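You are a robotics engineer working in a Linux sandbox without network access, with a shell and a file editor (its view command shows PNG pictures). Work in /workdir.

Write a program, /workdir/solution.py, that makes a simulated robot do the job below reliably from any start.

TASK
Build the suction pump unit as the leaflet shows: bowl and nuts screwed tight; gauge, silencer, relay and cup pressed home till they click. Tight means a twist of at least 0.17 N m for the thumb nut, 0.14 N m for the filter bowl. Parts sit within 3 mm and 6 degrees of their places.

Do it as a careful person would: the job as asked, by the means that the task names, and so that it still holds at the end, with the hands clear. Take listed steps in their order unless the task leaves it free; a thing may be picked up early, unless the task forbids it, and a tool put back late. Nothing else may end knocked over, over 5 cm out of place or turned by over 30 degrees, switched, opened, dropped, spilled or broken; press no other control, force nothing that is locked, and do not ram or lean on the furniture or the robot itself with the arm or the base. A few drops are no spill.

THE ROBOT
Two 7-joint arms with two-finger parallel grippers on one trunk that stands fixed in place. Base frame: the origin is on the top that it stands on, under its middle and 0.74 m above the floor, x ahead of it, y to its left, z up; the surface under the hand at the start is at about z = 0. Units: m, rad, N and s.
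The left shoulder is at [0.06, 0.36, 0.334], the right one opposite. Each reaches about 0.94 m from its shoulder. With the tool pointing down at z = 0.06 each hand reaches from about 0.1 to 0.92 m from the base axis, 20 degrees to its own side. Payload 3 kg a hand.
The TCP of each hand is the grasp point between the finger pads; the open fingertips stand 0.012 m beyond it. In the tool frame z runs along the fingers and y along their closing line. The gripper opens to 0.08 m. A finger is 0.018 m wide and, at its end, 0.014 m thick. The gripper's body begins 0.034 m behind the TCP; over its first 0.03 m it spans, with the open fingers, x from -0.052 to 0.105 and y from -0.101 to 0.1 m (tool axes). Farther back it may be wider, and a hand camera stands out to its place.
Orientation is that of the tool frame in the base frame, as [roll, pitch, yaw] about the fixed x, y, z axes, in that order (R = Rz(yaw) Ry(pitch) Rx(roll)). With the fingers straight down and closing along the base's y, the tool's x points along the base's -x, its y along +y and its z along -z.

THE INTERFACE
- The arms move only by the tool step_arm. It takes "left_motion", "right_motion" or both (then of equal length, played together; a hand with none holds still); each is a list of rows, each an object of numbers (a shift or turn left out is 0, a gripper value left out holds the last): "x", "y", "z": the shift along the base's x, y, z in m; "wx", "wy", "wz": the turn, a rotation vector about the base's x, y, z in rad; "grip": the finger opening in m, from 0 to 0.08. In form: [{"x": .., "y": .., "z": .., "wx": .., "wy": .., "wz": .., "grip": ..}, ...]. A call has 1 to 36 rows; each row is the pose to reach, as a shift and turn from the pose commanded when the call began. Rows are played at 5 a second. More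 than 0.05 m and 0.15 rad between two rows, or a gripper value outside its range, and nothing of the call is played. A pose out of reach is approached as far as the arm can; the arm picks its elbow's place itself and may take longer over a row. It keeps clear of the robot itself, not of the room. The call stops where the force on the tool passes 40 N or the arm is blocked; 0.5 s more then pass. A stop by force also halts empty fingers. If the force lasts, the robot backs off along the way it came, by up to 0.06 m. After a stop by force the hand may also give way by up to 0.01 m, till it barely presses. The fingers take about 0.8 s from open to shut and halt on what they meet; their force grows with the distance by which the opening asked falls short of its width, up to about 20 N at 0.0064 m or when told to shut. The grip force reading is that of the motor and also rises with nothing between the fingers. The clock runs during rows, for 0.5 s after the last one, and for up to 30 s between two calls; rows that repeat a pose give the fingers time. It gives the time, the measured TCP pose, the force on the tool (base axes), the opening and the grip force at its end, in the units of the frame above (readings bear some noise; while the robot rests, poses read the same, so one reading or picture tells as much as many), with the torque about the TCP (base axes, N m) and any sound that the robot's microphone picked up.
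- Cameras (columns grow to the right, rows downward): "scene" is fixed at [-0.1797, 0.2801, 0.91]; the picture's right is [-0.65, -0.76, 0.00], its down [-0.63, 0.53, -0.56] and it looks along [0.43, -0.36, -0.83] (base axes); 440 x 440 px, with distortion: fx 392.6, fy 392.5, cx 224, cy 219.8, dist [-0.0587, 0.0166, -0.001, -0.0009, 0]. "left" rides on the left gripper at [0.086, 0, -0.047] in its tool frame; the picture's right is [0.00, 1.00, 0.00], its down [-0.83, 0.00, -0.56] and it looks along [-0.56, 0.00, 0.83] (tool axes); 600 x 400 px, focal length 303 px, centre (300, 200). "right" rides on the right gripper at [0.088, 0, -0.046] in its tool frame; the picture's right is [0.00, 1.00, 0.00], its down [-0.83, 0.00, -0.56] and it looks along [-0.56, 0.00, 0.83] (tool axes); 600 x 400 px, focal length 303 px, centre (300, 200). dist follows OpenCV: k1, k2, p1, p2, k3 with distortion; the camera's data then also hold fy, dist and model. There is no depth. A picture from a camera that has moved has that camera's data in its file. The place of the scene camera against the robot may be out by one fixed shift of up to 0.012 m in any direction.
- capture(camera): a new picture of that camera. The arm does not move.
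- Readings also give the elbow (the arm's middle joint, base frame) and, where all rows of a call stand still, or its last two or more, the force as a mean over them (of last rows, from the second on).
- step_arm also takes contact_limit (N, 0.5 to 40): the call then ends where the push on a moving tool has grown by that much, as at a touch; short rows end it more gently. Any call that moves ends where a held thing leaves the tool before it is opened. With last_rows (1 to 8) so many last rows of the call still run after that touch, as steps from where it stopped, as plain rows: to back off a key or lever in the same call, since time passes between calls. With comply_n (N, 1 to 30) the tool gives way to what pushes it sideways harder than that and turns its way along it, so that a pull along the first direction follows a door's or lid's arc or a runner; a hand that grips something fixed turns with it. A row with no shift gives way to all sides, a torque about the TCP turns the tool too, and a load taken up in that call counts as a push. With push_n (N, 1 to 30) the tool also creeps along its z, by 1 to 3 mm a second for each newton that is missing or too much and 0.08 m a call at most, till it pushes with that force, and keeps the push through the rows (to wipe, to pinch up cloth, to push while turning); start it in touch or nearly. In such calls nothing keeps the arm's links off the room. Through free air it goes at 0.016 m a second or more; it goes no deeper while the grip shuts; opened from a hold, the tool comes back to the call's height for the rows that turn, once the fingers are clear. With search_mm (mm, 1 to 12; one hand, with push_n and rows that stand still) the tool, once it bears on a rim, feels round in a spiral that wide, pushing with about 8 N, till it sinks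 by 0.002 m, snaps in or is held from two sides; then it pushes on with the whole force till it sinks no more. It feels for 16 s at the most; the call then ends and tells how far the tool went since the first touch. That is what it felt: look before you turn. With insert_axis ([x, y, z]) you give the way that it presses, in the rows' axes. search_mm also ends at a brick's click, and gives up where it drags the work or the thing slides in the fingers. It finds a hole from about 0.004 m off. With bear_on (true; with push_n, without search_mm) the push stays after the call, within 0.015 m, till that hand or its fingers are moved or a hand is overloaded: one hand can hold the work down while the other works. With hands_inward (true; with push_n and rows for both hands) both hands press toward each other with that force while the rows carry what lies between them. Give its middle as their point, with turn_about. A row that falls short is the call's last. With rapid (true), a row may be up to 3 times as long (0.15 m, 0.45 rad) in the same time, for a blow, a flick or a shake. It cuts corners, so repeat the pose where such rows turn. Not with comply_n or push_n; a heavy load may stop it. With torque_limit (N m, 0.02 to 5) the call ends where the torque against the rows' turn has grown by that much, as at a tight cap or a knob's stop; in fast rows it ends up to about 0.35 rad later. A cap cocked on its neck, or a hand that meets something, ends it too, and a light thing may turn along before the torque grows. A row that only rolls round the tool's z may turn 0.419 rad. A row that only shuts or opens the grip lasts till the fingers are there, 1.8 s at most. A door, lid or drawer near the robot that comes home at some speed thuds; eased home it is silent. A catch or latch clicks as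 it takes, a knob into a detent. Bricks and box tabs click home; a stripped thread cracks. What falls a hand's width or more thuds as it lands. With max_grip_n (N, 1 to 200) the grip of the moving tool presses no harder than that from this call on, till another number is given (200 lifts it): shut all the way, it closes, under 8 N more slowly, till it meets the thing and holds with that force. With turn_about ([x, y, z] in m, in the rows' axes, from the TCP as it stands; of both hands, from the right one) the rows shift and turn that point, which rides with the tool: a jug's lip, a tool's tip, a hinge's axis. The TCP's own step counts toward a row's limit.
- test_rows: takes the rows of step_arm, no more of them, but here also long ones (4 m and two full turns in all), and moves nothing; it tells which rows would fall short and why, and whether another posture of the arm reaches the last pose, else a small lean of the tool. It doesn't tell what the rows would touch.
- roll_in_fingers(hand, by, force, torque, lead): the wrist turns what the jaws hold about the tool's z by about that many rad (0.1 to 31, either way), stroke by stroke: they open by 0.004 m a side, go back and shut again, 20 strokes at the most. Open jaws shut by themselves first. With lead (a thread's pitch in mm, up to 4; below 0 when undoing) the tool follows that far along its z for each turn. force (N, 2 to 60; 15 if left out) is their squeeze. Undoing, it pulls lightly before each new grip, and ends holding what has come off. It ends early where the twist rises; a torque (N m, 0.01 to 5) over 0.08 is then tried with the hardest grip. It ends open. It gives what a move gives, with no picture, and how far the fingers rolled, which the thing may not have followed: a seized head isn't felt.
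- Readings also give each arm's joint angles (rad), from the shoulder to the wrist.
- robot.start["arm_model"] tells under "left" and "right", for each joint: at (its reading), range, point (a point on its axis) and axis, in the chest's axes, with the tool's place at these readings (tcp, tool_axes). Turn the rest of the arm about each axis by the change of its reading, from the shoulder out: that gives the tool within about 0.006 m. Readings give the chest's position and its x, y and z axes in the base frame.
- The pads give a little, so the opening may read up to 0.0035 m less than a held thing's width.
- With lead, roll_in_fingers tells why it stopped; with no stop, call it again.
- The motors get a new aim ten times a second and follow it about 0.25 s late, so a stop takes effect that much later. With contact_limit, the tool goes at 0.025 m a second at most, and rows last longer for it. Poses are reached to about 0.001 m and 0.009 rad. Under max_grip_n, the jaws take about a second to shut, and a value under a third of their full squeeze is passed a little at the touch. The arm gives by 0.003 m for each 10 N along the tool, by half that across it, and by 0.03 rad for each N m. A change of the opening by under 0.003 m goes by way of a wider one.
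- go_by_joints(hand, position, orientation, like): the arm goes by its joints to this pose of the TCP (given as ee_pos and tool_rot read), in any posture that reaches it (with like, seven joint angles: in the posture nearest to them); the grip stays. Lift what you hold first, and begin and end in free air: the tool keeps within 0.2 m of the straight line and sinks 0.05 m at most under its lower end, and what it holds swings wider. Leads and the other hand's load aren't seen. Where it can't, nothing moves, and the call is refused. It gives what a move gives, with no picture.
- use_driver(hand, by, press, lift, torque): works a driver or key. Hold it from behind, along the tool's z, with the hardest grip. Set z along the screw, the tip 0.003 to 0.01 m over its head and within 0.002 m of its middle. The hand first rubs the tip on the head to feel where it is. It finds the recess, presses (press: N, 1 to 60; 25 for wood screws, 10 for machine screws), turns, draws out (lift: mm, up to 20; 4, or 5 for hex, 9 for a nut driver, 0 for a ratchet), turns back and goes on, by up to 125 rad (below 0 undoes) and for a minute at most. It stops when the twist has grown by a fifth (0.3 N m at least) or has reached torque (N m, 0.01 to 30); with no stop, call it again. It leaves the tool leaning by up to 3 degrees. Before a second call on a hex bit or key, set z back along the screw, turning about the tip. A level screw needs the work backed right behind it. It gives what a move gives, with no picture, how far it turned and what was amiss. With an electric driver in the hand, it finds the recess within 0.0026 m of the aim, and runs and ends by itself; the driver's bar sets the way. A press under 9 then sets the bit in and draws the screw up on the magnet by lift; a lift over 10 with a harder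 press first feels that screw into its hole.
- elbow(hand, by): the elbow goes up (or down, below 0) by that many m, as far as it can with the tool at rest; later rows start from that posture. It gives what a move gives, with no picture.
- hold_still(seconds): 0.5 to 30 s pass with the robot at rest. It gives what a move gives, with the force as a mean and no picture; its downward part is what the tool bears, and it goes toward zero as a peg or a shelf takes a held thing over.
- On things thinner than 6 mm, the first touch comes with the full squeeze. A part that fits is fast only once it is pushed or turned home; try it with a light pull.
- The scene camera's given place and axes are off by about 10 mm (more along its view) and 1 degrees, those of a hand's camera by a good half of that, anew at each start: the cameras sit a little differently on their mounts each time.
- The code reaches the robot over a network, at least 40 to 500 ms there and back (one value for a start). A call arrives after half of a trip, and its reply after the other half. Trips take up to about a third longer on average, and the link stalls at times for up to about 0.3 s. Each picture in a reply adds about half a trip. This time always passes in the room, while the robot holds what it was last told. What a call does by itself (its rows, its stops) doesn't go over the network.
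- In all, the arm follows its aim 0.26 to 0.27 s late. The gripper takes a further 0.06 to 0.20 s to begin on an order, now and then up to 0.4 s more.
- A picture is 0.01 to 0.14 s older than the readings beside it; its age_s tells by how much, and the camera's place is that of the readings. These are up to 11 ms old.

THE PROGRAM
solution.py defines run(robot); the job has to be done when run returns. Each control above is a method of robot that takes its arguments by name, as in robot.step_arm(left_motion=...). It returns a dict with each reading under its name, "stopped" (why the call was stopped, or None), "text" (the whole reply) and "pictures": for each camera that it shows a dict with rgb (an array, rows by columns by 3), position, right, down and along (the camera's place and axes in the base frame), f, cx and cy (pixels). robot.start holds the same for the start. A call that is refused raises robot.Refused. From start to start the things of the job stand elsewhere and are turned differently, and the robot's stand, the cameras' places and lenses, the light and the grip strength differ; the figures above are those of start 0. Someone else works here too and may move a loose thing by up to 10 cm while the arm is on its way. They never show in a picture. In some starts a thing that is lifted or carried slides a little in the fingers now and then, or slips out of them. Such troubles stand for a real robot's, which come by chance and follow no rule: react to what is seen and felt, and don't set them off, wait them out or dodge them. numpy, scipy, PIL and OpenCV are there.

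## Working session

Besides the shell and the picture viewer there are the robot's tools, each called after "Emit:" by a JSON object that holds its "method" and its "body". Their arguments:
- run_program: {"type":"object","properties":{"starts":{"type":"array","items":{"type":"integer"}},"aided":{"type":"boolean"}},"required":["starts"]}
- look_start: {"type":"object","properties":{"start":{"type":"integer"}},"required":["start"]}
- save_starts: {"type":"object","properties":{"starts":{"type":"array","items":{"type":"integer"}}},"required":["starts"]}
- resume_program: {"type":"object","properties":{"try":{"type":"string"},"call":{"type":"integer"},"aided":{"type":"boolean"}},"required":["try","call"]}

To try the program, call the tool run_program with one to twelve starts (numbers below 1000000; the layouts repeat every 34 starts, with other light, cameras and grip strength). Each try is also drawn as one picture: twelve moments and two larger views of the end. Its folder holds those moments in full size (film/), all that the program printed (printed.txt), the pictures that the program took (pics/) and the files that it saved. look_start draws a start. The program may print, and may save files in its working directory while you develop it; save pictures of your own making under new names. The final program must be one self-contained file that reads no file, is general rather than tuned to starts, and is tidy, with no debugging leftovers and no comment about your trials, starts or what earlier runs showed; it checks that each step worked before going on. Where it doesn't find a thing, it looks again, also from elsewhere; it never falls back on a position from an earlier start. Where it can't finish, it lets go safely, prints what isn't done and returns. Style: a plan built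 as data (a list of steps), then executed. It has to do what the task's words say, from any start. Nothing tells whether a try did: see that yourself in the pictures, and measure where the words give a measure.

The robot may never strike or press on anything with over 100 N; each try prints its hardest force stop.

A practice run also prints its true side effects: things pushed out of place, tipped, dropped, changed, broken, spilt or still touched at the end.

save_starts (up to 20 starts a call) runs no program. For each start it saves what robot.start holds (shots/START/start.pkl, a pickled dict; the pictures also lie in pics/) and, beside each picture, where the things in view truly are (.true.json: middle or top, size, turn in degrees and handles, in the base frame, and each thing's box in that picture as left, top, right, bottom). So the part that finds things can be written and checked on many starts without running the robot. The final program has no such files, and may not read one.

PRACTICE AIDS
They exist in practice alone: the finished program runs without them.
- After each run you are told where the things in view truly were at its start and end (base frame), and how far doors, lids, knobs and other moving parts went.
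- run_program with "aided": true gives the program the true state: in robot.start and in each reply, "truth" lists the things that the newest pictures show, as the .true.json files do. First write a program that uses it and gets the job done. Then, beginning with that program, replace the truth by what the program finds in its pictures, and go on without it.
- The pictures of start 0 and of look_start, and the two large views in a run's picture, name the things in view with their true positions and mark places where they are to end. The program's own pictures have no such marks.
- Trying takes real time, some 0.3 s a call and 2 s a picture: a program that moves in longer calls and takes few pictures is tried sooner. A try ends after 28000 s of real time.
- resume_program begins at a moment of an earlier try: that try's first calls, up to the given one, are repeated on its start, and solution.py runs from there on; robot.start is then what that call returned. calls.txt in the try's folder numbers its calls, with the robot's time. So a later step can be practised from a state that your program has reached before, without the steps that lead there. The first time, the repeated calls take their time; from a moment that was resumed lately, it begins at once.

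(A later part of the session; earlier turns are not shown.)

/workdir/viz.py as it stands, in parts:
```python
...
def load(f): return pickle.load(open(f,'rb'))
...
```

View /workdir/pics/a.png

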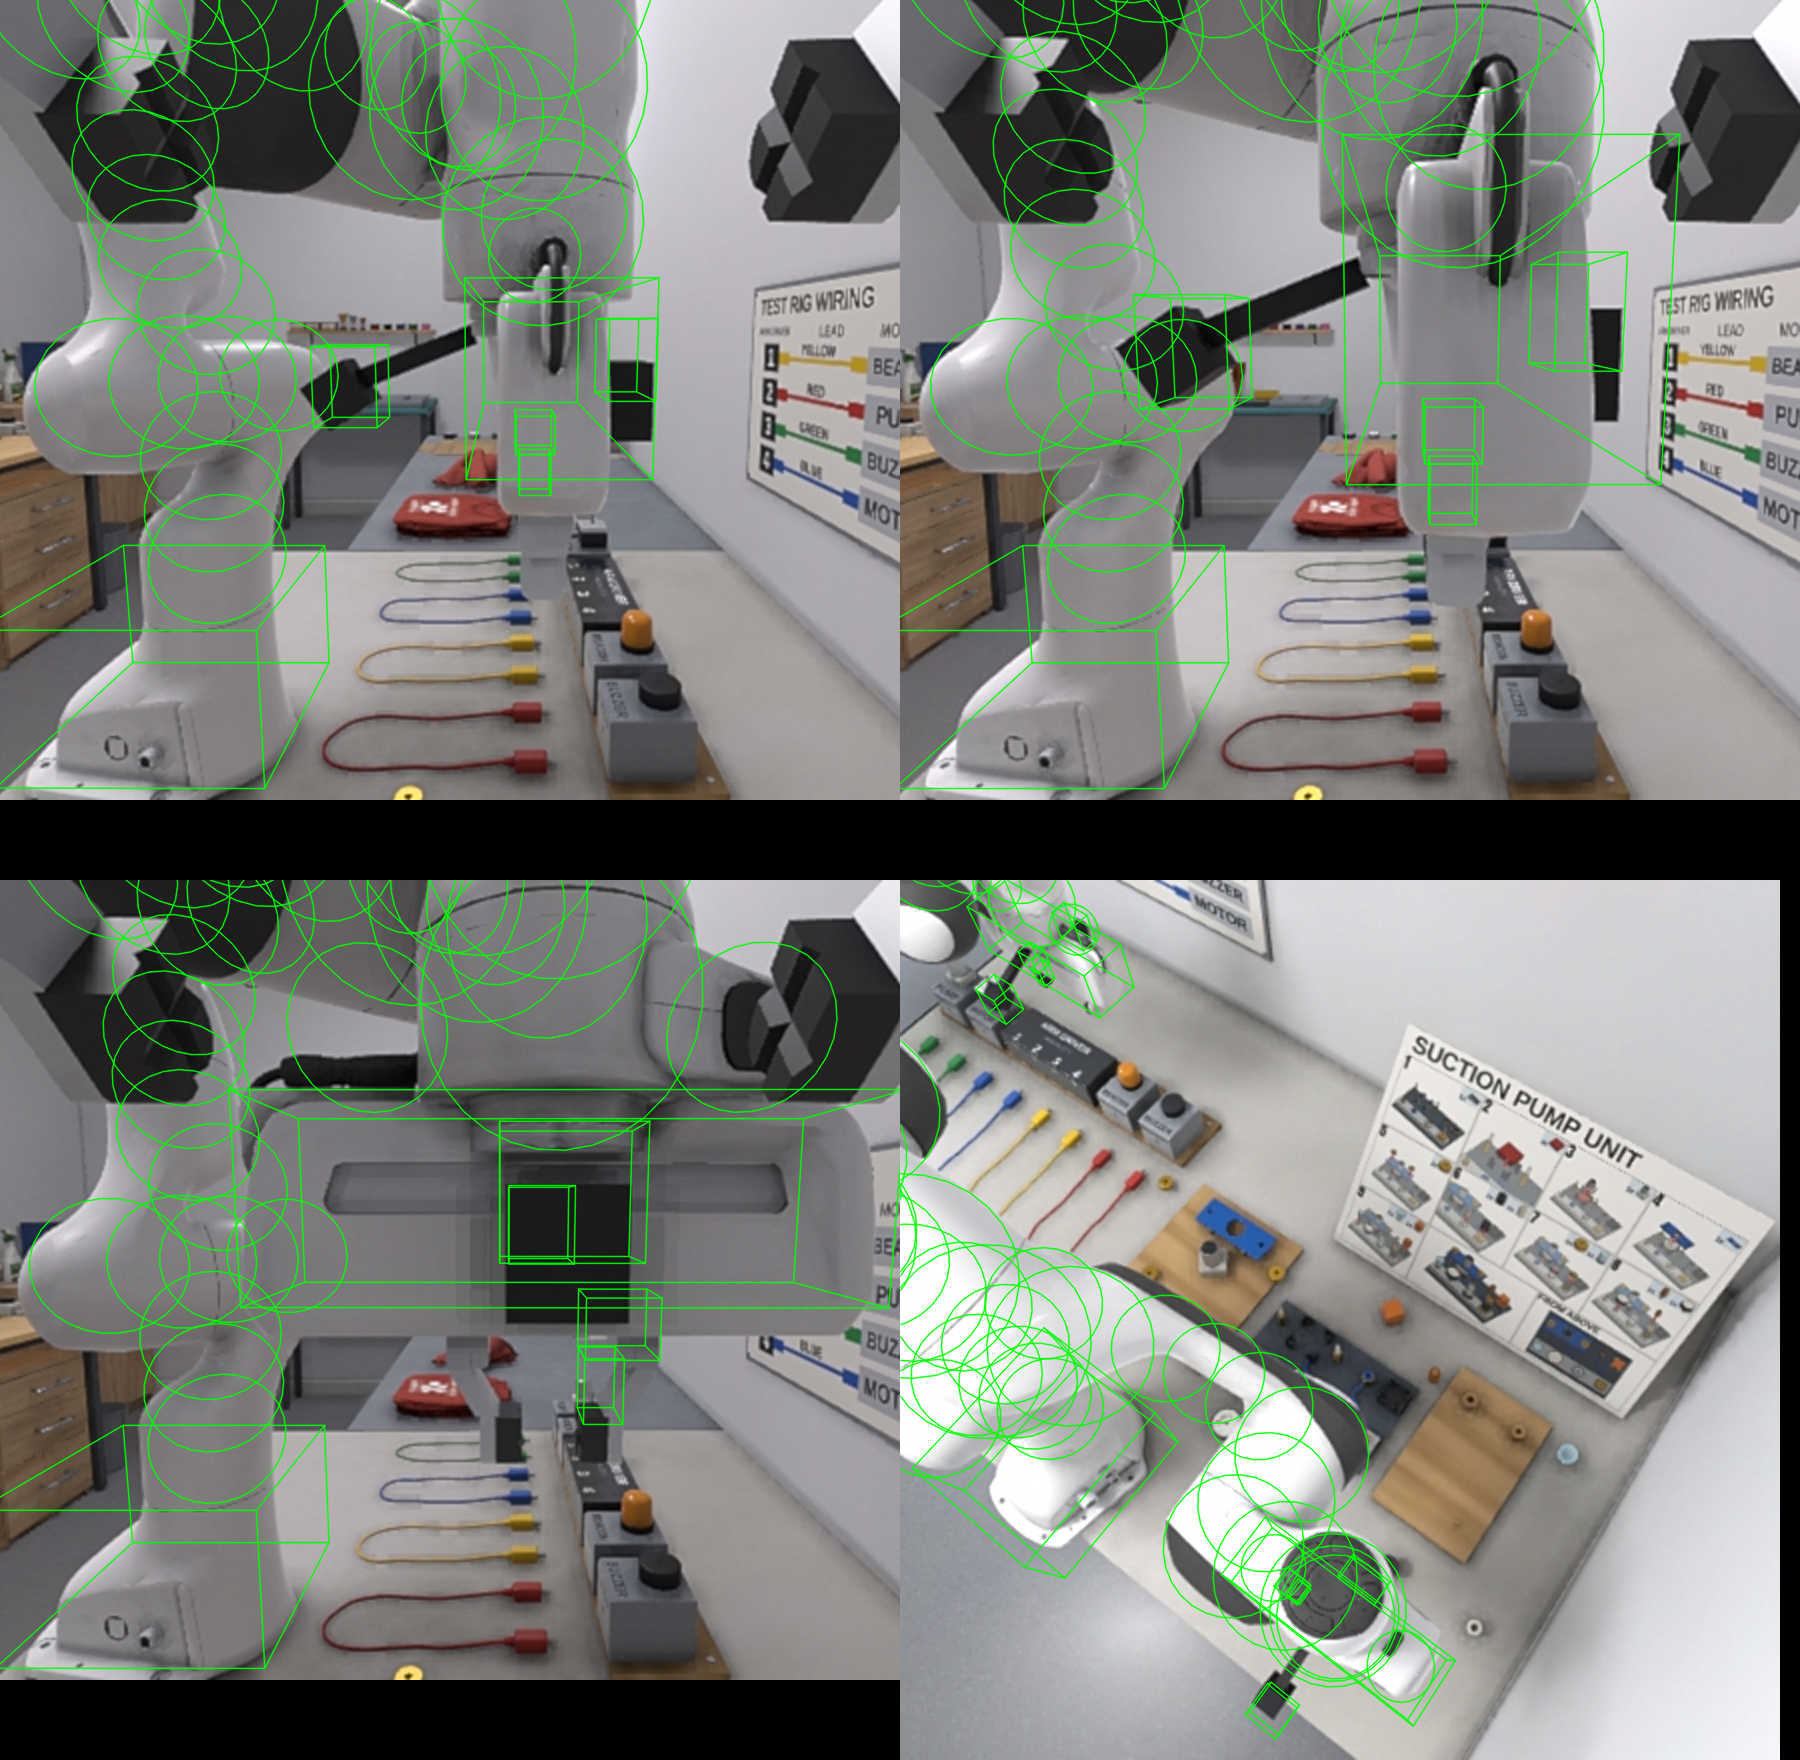

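```bash
cd /workdir; cat > src/a_geometry.py <<'E'
"""Builds the suction pump unit with two arms.

The hand cameras find the work by fitting shape models to the edges and colours in their pictures.
Every move is checked against a model of the room, and every step of PLAN is checked before the next.
Lengths are in metres, except in the shape tables, which are in millimetres.
"""
from dataclasses import dataclass, field
from itertools import product

import cv2
import numpy as np
from scipy.spatial import cKDTree
from scipy.spatial.transform import Rotation

MM = 0.001
QUARTER = np.pi / 2
UP = np.array([0.0, 0.0, 1.0])
DOWN = np.diag([-1.0, 1.0, -1.0])
inv = np.linalg.inv


class Trouble(Exception):
    """Something that was tried did not work."""


# ---------------------------------------------------------------- poses

def norm(v):
    return np.linalg.norm(v, axis=-1)


def unit(v):
    v = np.asarray(v, float)
    return v / np.maximum(norm(v), 1e-12)[..., None]


def turn(axis, angle):
    """Rotation about the x, y or z axis (0, 1, 2), for one angle or an array of angles."""
    angle = np.asarray(angle, float)
    i, j = (axis + 1) % 3, (axis + 2) % 3
    m = np.zeros(angle.shape + (3, 3))
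    m[..., axis, axis] = 1
    m[..., i, i] = m[..., j, j] = np.cos(angle)
    m[..., j, i] = np.sin(angle)
    m[..., i, j] = -m[..., j, i]
    return m


def frame(rot=np.eye(3), pos=(0, 0, 0)):
    """Homogeneous poses from rotations and positions."""
    rot, pos = np.asarray(rot, float), np.asarray(pos, float)
    m = np.zeros(np.broadcast_shapes(rot.shape[:-2], pos.shape[:-1]) + (4, 4))
    m[..., :3, :3], m[..., :3, 3], m[..., 3, 3] = rot, pos, 1
    return m


def shift(*pos):
    return frame(pos=pos[0] if len(pos) == 1 else pos)


def spin(angle):
    return frame(turn(2, angle))


def apply(pose, points):
    """Points carried by one pose, or by each of an array of poses."""
    origin = pose[..., None, :3, 3] if pose.ndim > 2 else pose[:3, 3]
    return np.asarray(points) @ np.swapaxes(pose[..., :3, :3], -1, -2) + origin


def rotvec(rot):
    return Rotation.from_matrix(rot).as_rotvec()


def rotmat(vec):
    return Rotation.from_rotvec(vec).as_matrix()


def angle_between(a, b):
    return np.arccos(np.clip((unit(a) * unit(b)).sum(-1), -1, 1))


def swing(a, b):
    """The shortest rotation that takes direction a to direction b."""
    axis = np.cross(a, b)
    if norm(axis) < 1e-9:
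        axis = np.cross(a, [0.6, 0.8, 0.0])
    return rotmat(unit(axis) * angle_between(a, b))


def between(a, b, t):
    """Poses at the fractions t of the straight way from pose a to pose b."""
    t = np.asarray(t, float)[:, None]
    rot = rotmat(t * rotvec(b[:3, :3] @ a[:3, :3].T)) @ a[:3, :3]
    return frame(rot, a[:3, 3] + t * (b[:3, 3] - a[:3, 3]))


# ---------------------------------------------------------------- shapes

@dataclass
class Solid:
    """A convex piece between a lower and an upper ring of corners."""
    lower: np.ndarray
    upper: np.ndarray
    paint: str
    top: str = None
    smooth: bool = False


def rod(radius, z0, z1, paint, at=(0, 0), flare=None, sides=None, phase=0.0, top=None):
    """An upright cylinder, a cone that flares to another radius, or a prism with so many sides."""
    n = sides or int(np.clip(2 * round(0.8 * radius), 12, 28))
    t = phase + 2 * np.pi * np.arange(n) / n
    ring = np.c_[np.cos(t), np.sin(t)] * (1 if sides else 1 + (np.pi / n) ** 2 / 3)
    lower = np.c_[ring * radius + at, np.full(n, z0)]
    upper = np.c_[ring * (flare or radius) + at, np.full(n, z1)]
    return Solid(lower * MM, upper * MM, paint, top, not sides)


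def slab(x0, x1, y0, y1, z0, z1, paint='grey', top=None):
    ring = np.array([[x0, y0], [x1, y0], [x1, y1], [x0, y1]], float)
    return Solid(np.c_[ring, np.full(4, z0)] * MM, np.c_[ring, np.full(4, z1)] * MM, paint, top)


def block(width, depth, z0, z1, paint, at=(0, 0)):
    return slab(at[0] - width / 2, at[0] + width / 2, at[1] - depth / 2, at[1] + depth / 2, z0, z1, paint)


def mouth(radius, z, at=(0, 0), paint='hole'):
    """The opening of a hole, drawn as a thin disc on the face."""
    return rod(radius, z - 0.03, z + 0.03, paint, at)


class Shape:
    """A rigid body made of convex solids, with its edges, its faces and points on its surface."""

    def __init__(self, *solids, spacing=0.004):
        self.solids = solids
        most = max(len(s.lower) for s in solids) + 2
        self.planes = np.tile([0.0, 0.0, 0.0, -1.0], (len(solids), most, 1))
        edges, skin, normals, paints = [], [], [], []
        for k, s in enumerate(solids):
            n = len(s.lower)
            low, high = np.roll(s.lower, -1, 0), np.roll(s.upper, -1, 0)
            sides = unit(np.cross(low - s.lower, s.upper - s.lower))
            ends = unit([np.cross(s.lower[2] - s.lower[0], s.lower[1] - s.lower[0]),
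                         np.cross(s.upper[1] - s.upper[0], s.upper[2] - s.upper[0])])
            faces = np.vstack([sides, ends])
            anchors = np.vstack([s.lower, s.lower[0], s.upper[0]])
            self.planes[k, :n + 2] = np.c_[faces, -(faces * anchors).sum(1)]
            for i in range(n):
                edges += [(s.lower[i], s.upper[i], sides[i - 1], sides[i], s.smooth, k),
                          (s.lower[i], low[i], ends[0], sides[i], False, k),
                          (s.upper[i], high[i], ends[1], sides[i], False, k)]
                patches = [(s.lower[i], low[i], s.upper[i], high[i], sides[i], s.paint)]
                for ring, after, normal, paint in ((s.lower, low, ends[0], s.paint),
                                                   (s.upper, high, ends[1], s.top or s.paint)):
                    patches.append((ring[i], after[i], ring.mean(0), ring.mean(0), normal, paint))
                for *quad, normal, paint in patches:
                    points = self._patch(*quad, spacing)
                    skin.append(points)
                    normals += [normal] * len(points)
                    paints += [paint] * len(points)
        self.tail, self.head, self.face_a, self.face_b, self.smooth, self.owner = map(np.array, zip(*edges))
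        skin = np.vstack(skin)
        outer = self.distance(skin) > -1e-5
        self.skin, self.normals, self.paints = skin[outer], np.array(normals)[outer], np.array(paints)[outer]
        self.corners = np.vstack([np.vstack([s.lower, s.upper]) for s in solids])
        rims = [a + np.linspace(0, 1, int(norm(b - a) / spacing) + 2)[1:-1, None] * (b - a)
                for a, b in zip(self.tail[~self.smooth], self.head[~self.smooth])]
        self.cloud = np.vstack([self.corners, self.skin] + rims)
        self.middle = (self.corners.min(0) + self.corners.max(0)) / 2
        self.radius = norm(self.corners - self.middle).max()

    @staticmethod
    def _patch(a, b, c, d, spacing):
        rows = max(1, round(norm(c + d - a - b) / 2 / spacing))
        points = []
        for v in (np.arange(rows) + 0.5) / rows:
            left, right = a + v * (c - a), b + v * (d - b)
            count = max(1, round(norm(right - left) / spacing))
            points.append(left + ((np.arange(count) + 0.5) / count)[:, None] * (right - left))
        return np.vstack(points)

    def distance(self, points):
        """Distance of points from the body: below zero inside, never more than the true one outside."""
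        flat = self.planes.reshape(-1, 4)
        heights = points @ flat[:, :3].T + flat[:, 3]
        return heights.reshape(points.shape[:-1] + self.planes.shape[:2]).max(-1).min(-1)

    def hides(self, eye, points, slack=0.0004):
        """Whether the body lies between the eye and each point."""
        rays = (points - eye).astype(np.float32)
        length = norm(rays)
        hidden = np.zeros(len(points), bool)
        for solid, planes in zip(self.solids, self.planes.astype(np.float32)):
            corners = np.vstack([solid.lower, solid.upper])
            centre = corners.mean(0)
            near = norm(np.cross(rays, centre - eye)) < norm(corners - centre).max() * length
            near = np.flatnonzero(near & ~hidden)
            planes = planes[:len(solid.lower) + 2]
            rate = rays[near] @ planes[:, :3].T
            with np.errstate(divide='ignore', invalid='ignore'):
                cut = -(planes[:, :3] @ eye + planes[:, 3] + 2e-5) / rate
            enter = np.where(rate < 0, cut, 0).max(1)
            leave = np.where(rate >= 0, cut, 1).min(1)
            hidden[near] = (enter < leave) & (enter < 1 - slack / length[near])
        return hidden


@dataclass(eq=False)
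class Thing:
    """A shape at a pose."""
    name: str
    shape: Shape
    pose: np.ndarray = field(default_factory=frame)

    @property
    def centre(self):
        return apply(self.pose, self.shape.middle)

    @property
    def axis(self):
        return self.pose[:3, 2]

    def cloud(self):
        return apply(self.pose, self.shape.cloud)

    def distance(self, points):
        return self.shape.distance(apply(inv(self.pose), points))

    def at(self, pose):
        return Thing(self.name, self.shape, pose)


E
cat > src/c_arms.py <<'E'
# ---------------------------------------------------------------- the arms' geometry

HANDS = ('right', 'left')
OTHER = {'left': 'right', 'right': 'left'}
BASES = {'left': np.array([0.06, 0.36, 0.0]), 'right': np.array([0.06, -0.36, 0.0])}
LINKS = [frame(turn(0, twist * QUARTER), (a, 0, 0)) @ shift(0, 0, d) for twist, a, d in (
    (0, 0, 0.334), (-1, 0, 0), (1, 0, 0.316), (1, 0.0825, 0), (-1, -0.0825, 0.384), (1, 0, 0), (1, 0.088, 0))]
TOOL = frame(turn(2, np.pi), (0, 0, 0.207))
# Joint angle = reading * sign + offset.
JOINT_SIGNS = {'left': np.array([-1, 1, -1, -1, -1, -1, -1]), 'right': np.array([1, 1, 1, -1, 1, -1, 1])}
JOINT_OFFSETS = np.array([0, 0, 0, 0, 0, np.pi, 0])

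# Balls that cover each link: link, x, y, z, radius.
BALLS = np.array([
    (0, 0, -75, 0, 57), (0, 0, -20, 0, 60), (0, 0, -15, -70, 62), (0, 0, 0, -120, 60), (0, 0, 0, -170, 60),
    (1, 0, 0, 20, 60), (1, 0, 0, 75, 57), (1, 0, -70, 20, 62), (1, 0, -120, 0, 60), (1, 0, -170, 0, 58),
    (2, 0, 0, -100, 60), (2, 20, 10, -55, 60), (2, 82, 60, 0, 55), (2, 70, 25, -10, 58),
    (3, 0, 0, 20, 57), (3, 0, 0, 60, 55), (3, -50, 40, 20, 60), (3, -82, 95, 0, 60),
    (4, 0, 0, -230, 60), (4, 0, 30, -190, 52), (4, 0, 70, -140, 37), (4, 0, 80, -100, 36), (4, 0, 85, -55, 40),
    (4, 0, 80, 0, 52), (4, 0, 35, 0, 52),
    (5, 0, 0, 5, 52), (5, 45, 10, 0, 52), (5, 88, 40, 0, 50), (5, 88, -15, 0, 48),
    (6, 0, 0, 75, 48), (6, 0, 65, 82, 27), (6, 0, -65, 88, 20)], float)
BALL_LINKS, BALL_CENTRES, BALL_RADII = BALLS[:, 0].astype(int), BALLS[:, 1:4] * MM, BALLS[:, 4] * MM
HAND_BALLS = np.array([(0, y, -64, 42) for y in (-75, -25, 25, 75)] + [
    (92, 0, -54, 26), (50, 0, -75, 22), (-35, 0, -63, 32), (0, 35, -10, 32), (0, -35, -10, 32)]) * MM
# The hand as boxes in the tool frame: x0, x1, y0, y1, z0, z1. A finger's y counts from its pad.
PALM_BOXES = [(-23, 23, -102, 102, -100, -34), (-31, 31, -45, 45, -100, -70), (-52, -20, -19, 19, -83, -42),
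              (73, 107, -15, 15, -72, -35), (20, 80, -7, 7, -95, -58)]
FINGER_BOXES = [(-9, 9, 0, 14, -10, 12), (-10.5, 10.5, 6, 20, -20, -10), (-10.5, 10.5, 10, 26, -34, -20)]
TRUNK = Thing('trunk', Shape(
    rod(20, 0, 1300, 'dark', (-8, 0), sides=8), rod(54, 0, 45, 'grey', (-8, 0), sides=12),
    rod(48, 45, 80, 'dark', (-8, 0), sides=8), slab(-125, 64, -30, 30, 72, 110, 'dark'),
    *[s for y in (-360, 360) for s in (rod(80, 0, 140, 'white', (58, y), flare=62, sides=12),
                                       slab(-96, 58, y - 96, y + 96, 0, 20), slab(-75, 58, y - 82, y + 82, 20, 95))],
    spacing=0.012))


def forward(hand, q):
    """The poses of the seven links and of the tool, for one posture or an array of postures."""
    q = np.asarray(q, float)
    pose, poses = shift(BASES[hand]), []
    for k, link in enumerate(LINKS):
        pose = pose @ link @ spin(q[..., k])
        poses.append(pose)
    return np.stack(poses + [pose @ TOOL], -3)


def inverse(hand, pose, q7):
    """The two postures that reach a tool pose for each angle of the last joint; NaN where there is none."""
    wrist = pose @ inv(TOOL) @ spin(-q7) @ inv(LINKS[6])
    to_shoulder = BASES[hand] + LINKS[0][:3, 3] - wrist[..., :3, 3]
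    offset, upper, fore = LINKS[3][0, 3], -LINKS[2][1, 3], LINKS[4][1, 3]
    a, b = np.hypot(upper, offset), np.hypot(fore, offset)
    with np.errstate(invalid='ignore'):
        q4 = (np.arccos((a * a + b * b - norm(to_shoulder) ** 2) / (2 * a * b))
              + np.arctan2(upper, offset) + np.arctan2(fore, offset) - 2 * np.pi)
        in4 = turn(2, -q4) @ [-offset, -upper, 0] - [-offset, fore, 0]
        in6 = np.einsum('...ji,...j->...i', wrist[..., :3, :3], to_shoulder)
        spread = np.arccos(in4[..., 1] / norm(in6[..., :2]))
    postures = []
    for side in (1, -1):
        q6 = (np.arctan2(in6[..., 0], in6[..., 1]) + side * spread + 1) % (2 * np.pi) - 1
        r5 = wrist[..., :3, :3] @ turn(2, -q6) @ turn(0, -QUARTER)
        in5 = np.einsum('...ji,...j->...i', r5, to_shoulder) * np.sign(in4[..., :1])
        q5 = np.arctan2(-in5[..., 1], in5[..., 0])
        r3 = r5 @ turn(2, -q5) @ turn(0, QUARTER) @ turn(2, -q4) @ turn(0, -QUARTER)
        for lean in (1, -1):
            q1 = np.arctan2(lean * r3[..., 1, 2], lean * r3[..., 0, 2])
            q2 = lean * np.arccos(np.clip(r3[..., 2, 2], -1, 1))
            q3 = np.arctan2(lean * r3[..., 2, 1], -lean * r3[..., 2, 0])
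            postures.append(np.stack([q1, q2, q3, q4, q5, q6, q7 + 0 * q1], -1))
    return np.stack(postures, -2)


def follow(hand, q, poses):
    """The postures along a row of tool poses when the joints move as little as they can."""
    q, postures = np.array(q, float), []
    for pose in poses:
        for _ in range(3):
            links = forward(hand, q)
            axes, tool = links[:7, :3, 2], links[7]
            jacobian = np.hstack([np.cross(axes, tool[:3, 3] - links[:7, :3, 3]), axes]).T
            miss = np.r_[pose[:3, 3] - tool[:3, 3], rotvec(pose[:3, :3] @ tool[:3, :3].T)]
            q = q + jacobian.T @ np.linalg.solve(jacobian @ jacobian.T + 1e-4 * np.eye(6), miss)
        postures.append(q if norm(miss[:3]) < 0.003 else q * np.nan)
    return np.array(postures)


def link_balls(links):
    carriers = links[..., BALL_LINKS, :, :]
    return np.einsum('...bij,bj->...bi', carriers[..., :3, :3], BALL_CENTRES) + carriers[..., :3, 3]


def hand_boxes(opening, fingers_only=False):
    boxes = [] if fingers_only else list(PALM_BOXES)
    half = opening / 2 / MM
    for x0, x1, y0, y1, z0, z1 in FINGER_BOXES:
        boxes += [(x0, x1, half + y0, half + y1, z0, z1), (x0, x1, -half - y1, -half - y0, z0, z1)]
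    return np.array(boxes).reshape(-1, 3, 2) * MM


def box_points(boxes, spacing):
    """Points along the edges of boxes."""
    points = []
    for box in boxes:
        ticks = [np.linspace(low, high, int((high - low) / spacing) + 2) for low, high in box]
        grid = np.stack(np.meshgrid(*ticks), -1).reshape(-1, 3)
        points.append(grid[(grid[:, :, None] == box).any(2).sum(1) >= 2])
    return np.vstack(points)


def box_distance(boxes, points):
    """Signed distance from points to the nearest of some boxes."""
    points, nearest = points.astype(np.float32), np.inf
    for box in boxes.astype(np.float32):
        x, y, z = (np.abs(points[..., k] - box[k].mean()) - (box[k, 1] - box[k, 0]) / 2 for k in range(3))
        outside = np.sqrt(np.maximum(x, 0) ** 2 + np.maximum(y, 0) ** 2 + np.maximum(z, 0) ** 2)
        nearest = np.minimum(nearest, outside + np.minimum(np.maximum(np.maximum(x, y), z), 0))
    return nearest


class Space:
    """What one arm has to keep clear of: furniture, the things on the table, the other arm and itself."""

    def __init__(self, hand, limits, furniture, things, other_q):
        self.hand, self.limits, self.furniture = hand, limits, furniture + [TRUNK]
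        self.points = np.vstack([t.cloud() for t in things] + [np.full((1, 3), 9.0)])
        self.tree = cKDTree(self.points)
        self.balls, self.radii = np.full((1, 3), 9.0), np.zeros(1)
        if other_q is not None:
            links = forward(OTHER[hand], other_q)
            self.balls = np.vstack([link_balls(links), apply(links[7], HAND_BALLS[:, :3])])
            self.radii = np.r_[BALL_RADII, HAND_BALLS[:, 3]]

    def hand_gap(self, poses, opening, load=None, reach=0.04, table=True):
        """The room round the hand, and round a load given as points in the tool frame, at each tool pose."""
        boxes = hand_boxes(opening)
        if load is not None:
            boxes = np.vstack([boxes, np.stack([load.min(0), load.max(0)], -1)[None]])
        probes = apply(poses, box_points(boxes, 0.03))
        gap = np.minimum(reach, probes[..., 2].min(1) if table else np.full(len(poses), reach))
        for thing in self.furniture:
            gap = np.minimum(gap, thing.distance(probes).min(1))
        back = inv(poses)
        gap = np.minimum(gap, (box_distance(boxes, apply(back, self.balls)) - self.radii).min(1))
        low, high = probes.min(1) - reach, probes.max(1) + reach
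        for k in np.flatnonzero((low[:, 2] < 0.3) & (gap > -0.002)):
            near = self.points[((self.points > low[k]) & (self.points < high[k])).all(1)]
            if len(near):
                gap[k] = min(gap[k], box_distance(boxes, apply(back[k], near)).min())
        return gap

    def arm_gap(self, q):
        """The room round the arm's links in each posture."""
        links = forward(self.hand, q)
        balls = link_balls(links)
        free, far, near = BALL_LINKS >= 2, BALL_LINKS >= 5, BALL_LINKS <= 1
        gaps = [balls[:, free, 2] - BALL_RADII[free],
                self.tree.query(balls[:, far], distance_upper_bound=0.12)[0] - BALL_RADII[far],
                TRUNK.distance(balls[:, free]) - BALL_RADII[free]]
        gaps += [thing.distance(balls) - BALL_RADII for thing in self.furniture[:-1]]
        gaps.append((norm(balls[:, :, None] - self.balls) - self.radii).min(2) - BALL_RADII)
        gaps.append((norm(balls[:, far, None] - balls[:, None, near]) - BALL_RADII[near]).min(2) - BALL_RADII[far])
        inner = BALL_LINKS <= 3
        gaps.append(box_distance(hand_boxes(0.08), apply(inv(links[:, 7]), balls[:, inner])) - BALL_RADII[inner])
        return np.hstack(gaps).min(1)

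    def joint_room(self, q):
        return np.nan_to_num(np.minimum(q - self.limits[0], self.limits[1] - q), nan=-1).min(-1)

    def strain(self, q):
        """How awkward each posture is: twisted, near a joint's end or near a straight wrist."""
        room = np.minimum(q - self.limits[0], self.limits[1] - q)
        tight = np.maximum(0, 1 - room / [0.4, 0.3, 0.4, 0.2, 0.4, 0.4, 0.4])
        twist = q ** 2 @ [0.03, 0, 0.3, 0, 0.15, 0, 0.01]
        return twist + 2 * (tight ** 2).sum(-1) + 4 * np.maximum(0, q[..., 3] + 0.9) ** 2

    def postures(self, pose, margin=0.012):
        """Postures that reach a pose with the links in the clear, the best first, and their costs."""
        q7 = np.arange(self.limits[0, 6] + 0.05, self.limits[1, 6] - 0.05, 0.06)
        q = inverse(self.hand, pose, q7).reshape(-1, 7)
        q = q[self.joint_room(q) > 0.04]
        q = q[np.argsort(self.strain(q))[:40]]
        if not len(q):
            return q, np.zeros(0)
        gap = self.arm_gap(q)
        cost = self.strain(q) + 2 * np.maximum(0, 1 - gap / 0.05) ** 2
        order = [k for k in np.argsort(cost) if gap[k] > margin]
        return q[order], cost[order]

    def route(self, start, goal, opening, load=None):
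        """Postures to pass on the way from start to goal, the goal included; None where there is no way."""
        def slack(q):
            hand = self.hand_gap(forward(self.hand, q)[:, 7], opening, load)
            return np.minimum(hand - 0.03, self.arm_gap(q) - 0.02)

        ends = np.array([start, goal])
        allowed = np.minimum(slack(ends), 0) - 0.002

        def clear(a, b):
            q = np.linspace(a, b, int(np.abs(b - a).max() / 0.05) + 2)
            away = np.abs(q[:, None] - ends).max(2)
            need = np.minimum((allowed + 0.02 * np.maximum(away - 0.3, 0)).min(1), 0)
            return all((slack(q[k::4]) >= need[k::4]).all() for k in (2, 0, 1, 3) if len(q) > k)

        if clear(start, goal):
            return [goal]
        random = np.random.default_rng(0)
        trees = [[[start]], [[goal]]]
        lifted = [follow(self.hand, q, shift(np.outer([0.04, 0.08, 0.12], UP)) @ forward(self.hand, q)[7])[-1]
                  for q in ends]
        for attempt in range(120):
            side = attempt % 2
            tree = trees[side]
            if attempt < 2:
                path, via = tree[0], lifted[side]
            else:
                path = tree[random.integers(len(tree))]
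                via = path[-1] + random.uniform(0, 0.7) * (ends[1 - side] - path[-1]) + random.normal(0, 0.3, 7)
                via[1] -= 0.15
            if self.joint_room(via) < 0.08 or slack(via[None])[0] < 0 or not clear(path[-1], via):
                continue
            tree.append(path + [via])
            for far in sorted(trees[1 - side], key=lambda p: len(p) + norm(p[-1] - via))[:3]:
                if clear(via, far[-1]):
                    way = tree[-1] + far[::-1]
                    return (way[::-1] if side else way)[1:]
        return None


E
cat > src/e_body.py <<'E'
# ---------------------------------------------------------------- the robot

class Body:
    """The robot's controls and its latest readings."""

    def __init__(self, robot):
        self.robot, self.reading = robot, robot.start
        self.limits = {h: np.sort(np.array(robot.start['arm_model'][h]['range']).T * JOINT_SIGNS[h] + JOINT_OFFSETS, 0)
                       for h in HANDS}

    def call(self, control, **arguments):
        try:
            reply = getattr(self.robot, control)(**arguments)
        except self.robot.Refused as refusal:
            raise Trouble(f'{control} was refused: {refusal}') from None
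        if 'clock' in reply:
            self.reading = reply
        return reply

    def joints(self, hand):
        return np.array(self.reading[hand + '_joint angles']) * JOINT_SIGNS[hand] + JOINT_OFFSETS

    def pose(self, hand):
        rot = Rotation.from_euler('xyz', self.reading[hand + '_tool_rot']).as_matrix()
        return frame(rot, self.reading[hand + '_ee_pos'])

    def opening(self, hand):
        return self.reading[hand + '_opening']

    def force(self, hand):
        return np.array(self.reading[hand + '_force'])

    def swing_to(self, hand, q):
        """Goes by the joints, in pieces short enough for the robot to take the way as planned."""
        start = self.joints(hand)
        for pieces in range(1, 7):
            stops = np.linspace(start, q, 8 * pieces + 1)
            track = forward(hand, stops)[:, 7, :3, 3]
            legs = [track[8 * k:8 * k + 9] for k in range(pieces)]
            if all(norm(leg - np.linspace(leg[0], leg[-1], 9)).max() < 0.12
                   and leg[:, 2].min() > leg[[0, -1], 2].min() - 0.03 for leg in legs):
                break
        for stop in stops[8::8]:
            pose = forward(hand, stop)[7]
            reply = self.call('go_by_joints', hand=hand, position=pose[:3, 3].tolist(),
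                              orientation=Rotation.from_matrix(pose[:3, :3]).as_euler('xyz').tolist(),
                              like=((stop - JOINT_OFFSETS) * JOINT_SIGNS[hand]).tolist())
            if reply['stopped']:
                raise Trouble(reply['stopped'])


E
cat > src/x_survey0.py <<'E'
import pickle,time
MOUNT=frame(np.array([[0,1,0],[-0.8266,0,-0.563],[-0.563,0,0.8266]]).T,(0.087,0,-0.0465))
def aim(target,dist,heading,tilt):
    R=turn(2,heading)@turn(1,0.598-tilt)@DOWN
    c=np.array(target)-R@MOUNT[:3,2]*dist
    return frame(R,c-R@MOUNT[:3,3])
def run(robot):
    b=Body(robot)
    T={}
    def note(r):
        for t in r.get('truth') or []: T[t['name']]=t
    note(robot.start)
    wy=T['clamp plate']['centre'][1]-0.66
    wedge=Solid(np.array([[.47,-1.2,0],[.9,-1.2,0],[.9,.15,0],[.47,.15,0]]),np.array([[.66,-1.2,.32],[.9,-1.2,.32],[.9,.15,.32],[.66,.15,.32]]),'white')
    furn=[Thing('wall',Shape(slab(-1000,1000,-2000,wy*1000,0,1500),slab(740,1000,-2000,2000,0,1500),wedge,slab(100,1000,-2000,2000,0,95),spacing=1))]
    furn=[Thing('wall',Shape(*furn[0].shape.solids[:3],slab(135,1000,-2000,2000,0,90),spacing=1))]
    def space(h): return Space(h,b.limits[h],furn,[],b.joints(OTHER[h]))
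    def goto(h,poses):
        s=space(h);best=[]
        poses=np.array(poses)
        for k,(P,g) in enumerate(zip(poses,s.hand_gap(poses,0.08))):
            if g<0.03: continue
            q,c=s.postures(P,0.025)
            if len(q):
                c=c+0.3*np.abs(q-b.joints(h)).max(1)+0.05*k
                best.append((c.min(),q[c.argmin()]))
        for c,q in sorted(best,key=lambda e:e[0])[:3]:
            way=s.route(b.joints(h),q,0.08)
            if way is None: print('no route');continue
            try:
                for v in way: b.swing_to(h,v)
            except Trouble as e: print(e,np.round(q,2),s.arm_gap(q[None]));continue
            return True
        print('cannot',h,poses[0][:3,3]);return False
    shots=[]
    def snap(h,tag):
        r=robot.capture(camera=h);note(r)
        shots.append(dict(tag=tag,cam=h,pic=r['pictures'][h],truth=r.get('truth'),state={k:v for k,v in b.reading.items() if k not in('pictures','truth')}))
    def look(h,tag,*a):
        if goto(h,a[0]): snap(h,tag)
    t0=time.time()
    look('left','survey',[aim((.37,.2,0),.36,0,t) for t in (0,.15)])
    look('right','wall',[aim((.33,-.6,0),.45,-QUARTER,t) for t in (.7,.85)])
    look('left','survey',[aim((.14,.15,0),.33,hd,t) for hd in (0,-.5,-1,-QUARTER) for t in (0,-.2,-.4)])
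    c=np.array(T['pump chassis']['centre']);c[2]=.02
    for hd in (0,-1.6):
        look('left','chassis',[aim(c,.27,hd+d,t) for d in(0,-.3,-.6) for t in (.45,.7,.95)])
    goto('left',[frame(DOWN,(.35,.35,.3))])
    look('right','survey',[aim((.13,-.14,0),.33,hd,t) for hd in (0,.5,1,QUARTER) for t in (0,-.2,-.4)])
    y=-.08
    while y>wy+.08:
        look('right','survey',[aim((.37,y,0),.36,hd,t) for hd in (0,-.5,-QUARTER) for t in (0,.2,.4)])
        y-=.27
    look('right','survey',[aim((.15,max(wy+.1,-.65),0),.35,hd,t) for hd in (0,-.6,-1.2,-2,-2.6) for t in (0,-.3,.3,-.5,.5)])
    for hd in (-1.5,0.3):
        look('right','chassis',[aim(c,.22,hd+d,t) for d in(0,.4,-.4) for t in (.5,.25,0,.7)])
    snap('scene','scene')
    pickle.dump(dict(shots=shots,start=robot.start),open('data.pkl','wb'))
    print('real',time.time()-t0,'cpu',time.process_time(),t0)
E
cat src/a_geometry.py src/c_arms.py src/e_body.py src/x_survey0.py > solution.py; python -c "
import time;t=time.time()
import solution as s;print(time.time()-t, len(s.TRUNK.shape.cloud))"
```

```text
1.0635099411010742 6204
```

Emit:
{"method": "run_program", "body": {"starts": [0,1,9,15], "aided": true}}

```text
start 0: the program ran to its end; ended at 2 s after 1 calls; force stops 0; side effects: none; picture: runs/007_start0/film.png
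truly, at the start (base frame, m): pump chassis middle [0.261, -0.126, 0.041], turned -86.0 degrees; rubber pad middle [0.021, 0.151, 0.006], turned 150.0 degrees; vacuum pump middle [0.106, 0.16, 0.03], turned -146.0 degrees; clamp plate middle [0.385, 0.128, 0.023], turned -88.0 degrees; filter element middle [0.366, -0.443, 0.009], turned -2.0 degrees; valve coil middle [0.292, -0.369, 0.023], turned 57.0 degrees; thumb nut middle [0.325, 0.113, 0.015], turned -98.0 degrees; thumb nut middle [0.28, 0.083, 0.015], turned 155.0 degrees; thumb nut middle [0.256, 0.277, 0.007], turned -77.0 degrees; filter bowl middle [0.109, -0.144, 0.024], turned -139.0 degrees; vacuum gauge middle [0.418, -0.301, 0.014], turned -41.0 degrees; bronze silencer middle [0.168, -0.449, 0.008], turned 123.0 degrees; relay middle [0.422, -0.102, 0.016], turned 37.0 degrees; suction cup middle [0.387, -0.497, 0.014], turned -135.0 degrees; leaflet middle [0.596, -0.185, 0.154], turned -88.0 degrees; small parts board middle [0.285, -0.345, 0.014], turned -90.0 degrees
truly, at the end (base frame, m): pump chassis middle [0.261, -0.126, 0.041], turned -86.0 degrees; rubber pad middle [0.021, 0.151, 0.006], turned 150.0 degrees; vacuum pump middle [0.106, 0.16, 0.03], turned -146.0 degrees; clamp plate middle [0.385, 0.128, 0.023], turned -88.0 degrees; filter element middle [0.366, -0.443, 0.009], turned -2.0 degrees; valve coil middle [0.292, -0.369, 0.023], turned 57.0 degrees; thumb nut middle [0.325, 0.113, 0.015], turned -98.0 degrees; thumb nut middle [0.28, 0.083, 0.015], turned 155.0 degrees; thumb nut middle [0.256, 0.277, 0.007], turned -77.0 degrees; filter bowl middle [0.109, -0.144, 0.024], turned -139.0 degrees; vacuum gauge middle [0.418, -0.301, 0.014], turned -41.0 degrees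; bronze silencer middle [0.168, -0.449, 0.008], turned 123.0 degrees; relay middle [0.422, -0.102, 0.016], turned 37.0 degrees; suction cup middle [0.387, -0.497, 0.014], turned -135.0 degrees; leaflet middle [0.596, -0.185, 0.154], turned -88.0 degrees; small parts board middle [0.285, -0.345, 0.014], turned -90.0 degrees
cannot left [0.41574818 0.2        0.27263185]
cannot right [ 0.33       -0.4013742   0.30684008]
cannot left [0.1857461 0.15      0.2426283]
cannot left [ 0.22275427 -0.126       0.2043369 ]
cannot left [ 0.26211676 -0.08777058  0.2043369 ]
cannot left [0.35 0.35 0.3 ]
cannot right [ 0.1757461 -0.14       0.2426283]
cannot right [ 0.41574818 -0.08        0.27263185]
cannot right [ 0.41574818 -0.35        0.27263185]
cannot right [ 0.19574749 -0.432       0.26263067]
cannot right [ 0.25934193 -0.10261885  0.15830906]
cannot right [ 0.23860704 -0.13292695  0.15830906]
real 5.016698360443115 cpu 2.086369427 1797867929.741593

start 1: the program ran to its end; ended at 1 s after 1 calls; force stops 0; side effects: none; picture: runs/007_start1/film.png
truly, at the start (base frame, m): pump chassis middle [0.275, -0.19, 0.041], turned 8.0 degrees; rubber pad middle [0.394, 0.218, 0.006], turned 83.0 degrees; vacuum pump middle [0.435, -0.041, 0.035], turned 118.0 degrees; clamp plate middle [0.44, 0.075, 0.023], turned -89.0 degrees; filter element middle [0.459, -0.289, 0.015], turned -77.0 degrees; thumb nut middle [0.47, -0.198, 0.007], turned 173.0 degrees; thumb nut middle [0.278, 0.027, 0.015], turned 141.0 degrees; thumb nut middle [0.119, -0.022, 0.007], turned -149.0 degrees; filter bowl middle [0.253, -0.351, 0.032], turned 63.0 degrees; vacuum gauge middle [0.439, -0.481, 0.021], turned -54.0 degrees; bronze silencer middle [0.426, -0.541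, 0.008], turned 13.0 degrees; relay middle [0.285, 0.116, 0.024], turned -160.0 degrees; suction cup middle [0.35, -0.491, 0.014], turned -147.0 degrees; leaflet middle [0.645, -0.212, 0.154], turned -84.0 degrees; small parts board middle [0.335, -0.395, 0.014], turned -90.0 degrees; large parts board middle [0.355, 0.074, 0.01], turned -89.0 degrees
truly, at the end (base frame, m): pump chassis middle [0.275, -0.19, 0.041], turned 8.0 degrees; rubber pad middle [0.394, 0.218, 0.006], turned 83.0 degrees; vacuum pump middle [0.435, -0.041, 0.035], turned 118.0 degrees; clamp plate middle [0.44, 0.075, 0.023], turned -89.0 degrees; filter element middle [0.459, -0.289, 0.015], turned -77.0 degrees; thumb nut middle [0.47, -0.198, 0.007], turned 173.0 degrees; thumb nut middle [0.278, 0.027, 0.015], turned 141.0 degrees; thumb nut middle [0.119, -0.022, 0.007], turned -149.0 degrees; filter bowl middle [0.253, -0.351, 0.032], turned 63.0 degrees; vacuum gauge middle [0.439, -0.481, 0.021], turned -54.0 degrees; bronze silencer middle [0.426, -0.541, 0.008], turned 13.0 degrees; relay middle [0.285, 0.116, 0.024], turned -160.0 degrees; suction cup middle [0.35, -0.491, 0.014], turned -147.0 degrees; leaflet middle [0.645, -0.212, 0.154], turned -84.0 degrees; small parts board middle [0.335, -0.395, 0.014], turned -90.0 degrees; large parts board middle [0.355, 0.074, 0.01], turned -89.0 degrees
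cannot left [0.41574818 0.2        0.27263185]
cannot right [ 0.33       -0.4013742   0.30684008]
cannot left [0.1857461 0.15      0.2426283]
cannot left [ 0.23675427 -0.19        0.2043369 ]
cannot left [ 0.27611676 -0.15177058  0.2043369 ]
cannot left [0.35 0.35 0.3 ]
cannot right [ 0.1757461 -0.14       0.2426283]
cannot right [ 0.41574818 -0.08        0.27263185]
cannot right [ 0.41574818 -0.35        0.27263185]
cannot right [ 0.19574749 -0.485       0.26263067]
cannot right [ 0.27334193 -0.16661885  0.15830906]
cannot right [ 0.25260704 -0.19692695  0.15830906]
real 3.7501773834228516 cpu 2.178711283 1797867932.7578964

start 9: the program ran to its end; ended at 1 s after 1 calls; force stops 0; side effects: none; picture: runs/007_start9/film.png
truly, at the start (base frame, m): pump chassis middle [0.306, -0.165, 0.041], turned -87.0 degrees; rubber pad middle [0.17, 0.049, 0.006], turned -66.0 degrees; vacuum pump middle [0.201, 0.221, 0.03], turned -103.0 degrees; clamp plate middle [0.43, 0.08, 0.023], turned -90.0 degrees; filter element middle [0.462, -0.499, 0.015], turned -41.0 degrees; valve coil middle [0.394, -0.51, 0.015], turned 24.0 degrees; thumb nut middle [0.478, -0.075, 0.007], turned -123.0 degrees; thumb nut middle [0.535, 0.14, 0.007], turned -170.0 degrees; thumb nut middle [0.172, -0.2, 0.007], turned -28.0 degrees; filter bowl middle [0.468, -0.341, 0.024], turned 162.0 degrees; vacuum gauge middle [0.177, -0.135, 0.021], turned -154.0 degrees; bronze silencer middle [0.168, -0.441, 0.022], turned 27.0 degrees; relay middle [0.47, -0.225, 0.016], turned 5.0 degrees; suction cup middle [0.216, -0.33, 0.022], turned 28.0 degrees; leaflet middle [0.631, -0.263, 0.154], turned -93.0 degrees; large parts board middle [0.345, 0.08, 0.01],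 turned -90.0 degrees
truly, at the end (base frame, m): pump chassis middle [0.306, -0.165, 0.041], turned -87.0 degrees; rubber pad middle [0.17, 0.049, 0.006], turned -66.0 degrees; vacuum pump middle [0.201, 0.221, 0.03], turned -103.0 degrees; clamp plate middle [0.43, 0.08, 0.023], turned -90.0 degrees; filter element middle [0.462, -0.499, 0.015], turned -41.0 degrees; valve coil middle [0.394, -0.51, 0.015], turned 24.0 degrees; thumb nut middle [0.478, -0.075, 0.007], turned -123.0 degrees; thumb nut middle [0.535, 0.14, 0.007], turned -170.0 degrees; thumb nut middle [0.172, -0.2, 0.007], turned -28.0 degrees; filter bowl middle [0.468, -0.341, 0.024], turned 162.0 degrees; vacuum gauge middle [0.177, -0.135, 0.021], turned -154.0 degrees; bronze silencer middle [0.168, -0.441, 0.022], turned 27.0 degrees; relay middle [0.47, -0.225, 0.016], turned 5.0 degrees; suction cup middle [0.216, -0.33, 0.022], turned 28.0 degrees; leaflet middle [0.631, -0.263, 0.154], turned -93.0 degrees; large parts board middle [0.345, 0.08, 0.01], turned -90.0 degrees
cannot left [0.41574818 0.2        0.27263185]
cannot right [ 0.33       -0.4013742   0.30684008]
cannot left [0.1857461 0.15      0.2426283]
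cannot left [ 0.26775427 -0.165       0.2043369 ]
cannot left [ 0.30711676 -0.12677058  0.2043369 ]
cannot left [0.35 0.35 0.3 ]
cannot right [ 0.1757461 -0.14       0.2426283]
cannot right [ 0.41574818 -0.08        0.27263185]
cannot right [ 0.41574818 -0.35        0.27263185]
cannot right [ 0.19574749 -0.48        0.26263067]
cannot right [ 0.30434193 -0.14161885  0.15830906]
cannot right [ 0.28360704 -0.17192695  0.15830906]
real 4.235477685928345 cpu 2.115691149 1797867930.0036302

start 15: the program ran to its end; ended at 1 s after 1 calls; force stops 0; side effects: none; picture: runs/007_start15/film.png
truly, at the start (base frame, m): pump chassis middle [0.31, -0.57, 0.041], turned -90.0 degrees; vacuum pump middle [0.367, -0.328, 0.038], turned 38.0 degrees; clamp plate middle [0.43, -0.32, 0.023], turned -90.0 degrees; filter element middle [0.159, -0.921, 0.015], turned 10.0 degrees; valve coil middle [0.157, -0.791, 0.015], turned 52.0 degrees; thumb nut middle [0.435, -0.17, 0.007], turned 35.0 degrees; thumb nut middle [0.408, -0.416, 0.015], turned -131.0 degrees; thumb nut middle [0.296, -0.262, 0.015], turned 165.0 degrees; filter bowl middle [0.177, -0.596, 0.024], turned 156.0 degrees; vacuum gauge middle [0.182, -0.508, 0.021], turned 158.0 degrees; bronze silencer middle [0.407, -0.697, 0.022], turned 0.0 degrees; relay middle [0.457, -0.592, 0.016], turned 146.0 degrees; suction cup middle [0.42, -0.906, 0.014], turned -59.0 degrees; red plug middle [0.41, -0.054, 0.008], turned -90.0 degrees; yellow plug middle [0.41, 0.014, 0.008], turned -90.0 degrees; red plug middle [0.41, -0.126, 0.008], turned -90.0 degrees
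truly, at the end (base frame, m): pump chassis middle [0.31, -0.57, 0.041], turned -90.0 degrees; vacuum pump middle [0.367, -0.328, 0.038], turned 38.0 degrees; clamp plate middle [0.43, -0.32, 0.023], turned -90.0 degrees; filter element middle [0.159, -0.921, 0.015], turned 10.0 degrees; valve coil middle [0.157, -0.791, 0.015], turned 52.0 degrees; thumb nut middle [0.435, -0.17, 0.007], turned 35.0 degrees; thumb nut middle [0.408, -0.416, 0.015], turned -131.0 degrees; thumb nut middle [0.296, -0.262, 0.015], turned 165.0 degrees; filter bowl middle [0.177, -0.596, 0.024], turned 156.0 degrees; vacuum gauge middle [0.182, -0.508, 0.021], turned 158.0 degrees; bronze silencer middle [0.407, -0.697, 0.022], turned 0.0 degrees; relay middle [0.457, -0.592, 0.016], turned 146.0 degrees; suction cup middle [0.42, -0.906, 0.014], turned -59.0 degrees; red plug middle [0.41, -0.054, 0.008], turned -90.0 degrees; yellow plug middle [0.41, 0.014, 0.008], turned -90.0 degrees; red plug middle [0.41, -0.126, 0.008], turned -90.0 degrees
cannot left [0.41574818 0.2        0.27263185]
cannot right [ 0.33       -0.4013742   0.30684008]
cannot left [0.1857461 0.15      0.2426283]
cannot left [ 0.27175427 -0.57        0.2043369 ]
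cannot left [ 0.31111676 -0.53177058  0.2043369 ]
cannot left [0.35 0.35 0.3 ]
cannot right [ 0.1757461 -0.14       0.2426283]
cannot right [ 0.41574818 -0.08        0.27263185]
cannot right [ 0.41574818 -0.35        0.27263185]
cannot right [ 0.41574818 -0.62        0.27263185]
cannot right [ 0.41574818 -0.89        0.27263185]
cannot right [ 0.19574749 -0.65        0.26263067]
cannot right [ 0.30834193 -0.54661885  0.15830906]
cannot right [ 0.28760704 -0.57692695  0.15830906]
real 4.346117973327637 cpu 2.210049198 1797867930.7259643
```

```bash
cd /workdir; ls runs; tail -n 8 runs/*/printed.txt | tail -40 | cut -c1-200
```

```text
002_start1
004_start0
005_start0
006_start0
007_start0
007_start1
007_start15
007_start9

==> runs/007_start0/printed.txt <==
cannot left [0.35 0.35 0.3 ]
cannot right [ 0.1757461 -0.14       0.2426283]
cannot right [ 0.41574818 -0.08        0.27263185]
cannot right [ 0.41574818 -0.35        0.27263185]
cannot right [ 0.19574749 -0.432       0.26263067]
cannot right [ 0.25934193 -0.10261885  0.15830906]
cannot right [ 0.23860704 -0.13292695  0.15830906]
real 5.016698360443115 cpu 2.086369427 1797867929.741593

==> runs/007_start1/printed.txt <==
cannot left [0.35 0.35 0.3 ]
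cannot right [ 0.1757461 -0.14       0.2426283]
cannot right [ 0.41574818 -0.08        0.27263185]
cannot right [ 0.41574818 -0.35        0.27263185]
cannot right [ 0.19574749 -0.485       0.26263067]
cannot right [ 0.27334193 -0.16661885  0.15830906]
cannot right [ 0.25260704 -0.19692695  0.15830906]
real 3.7501773834228516 cpu 2.178711283 1797867932.7578964

==> runs/007_start15/printed.txt <==
cannot right [ 0.41574818 -0.08        0.27263185]
cannot right [ 0.41574818 -0.35        0.27263185]
cannot right [ 0.41574818 -0.62        0.27263185]
cannot right [ 0.41574818 -0.89        0.27263185]
cannot right [ 0.19574749 -0.65        0.26263067]
cannot right [ 0.30834193 -0.54661885  0.15830906]
cannot right [ 0.28760704 -0.57692695  0.15830906]
real 4.346117973327637 cpu 2.210049198 1797867930.7259643

==> runs/007_start9/printed.txt <==
cannot left [0.35 0.35 0.3 ]
cannot right [ 0.1757461 -0.14       0.2426283]
cannot right [ 0.41574818 -0.08        0.27263185]
cannot right [ 0.41574818 -0.35        0.27263185]
cannot right [ 0.19574749 -0.48        0.26263067]
cannot right [ 0.30434193 -0.14161885  0.15830906]
cannot right [ 0.28360704 -0.17192695  0.15830906]
real 4.235477685928345 cpu 2.115691149 1797867930.0036302
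```

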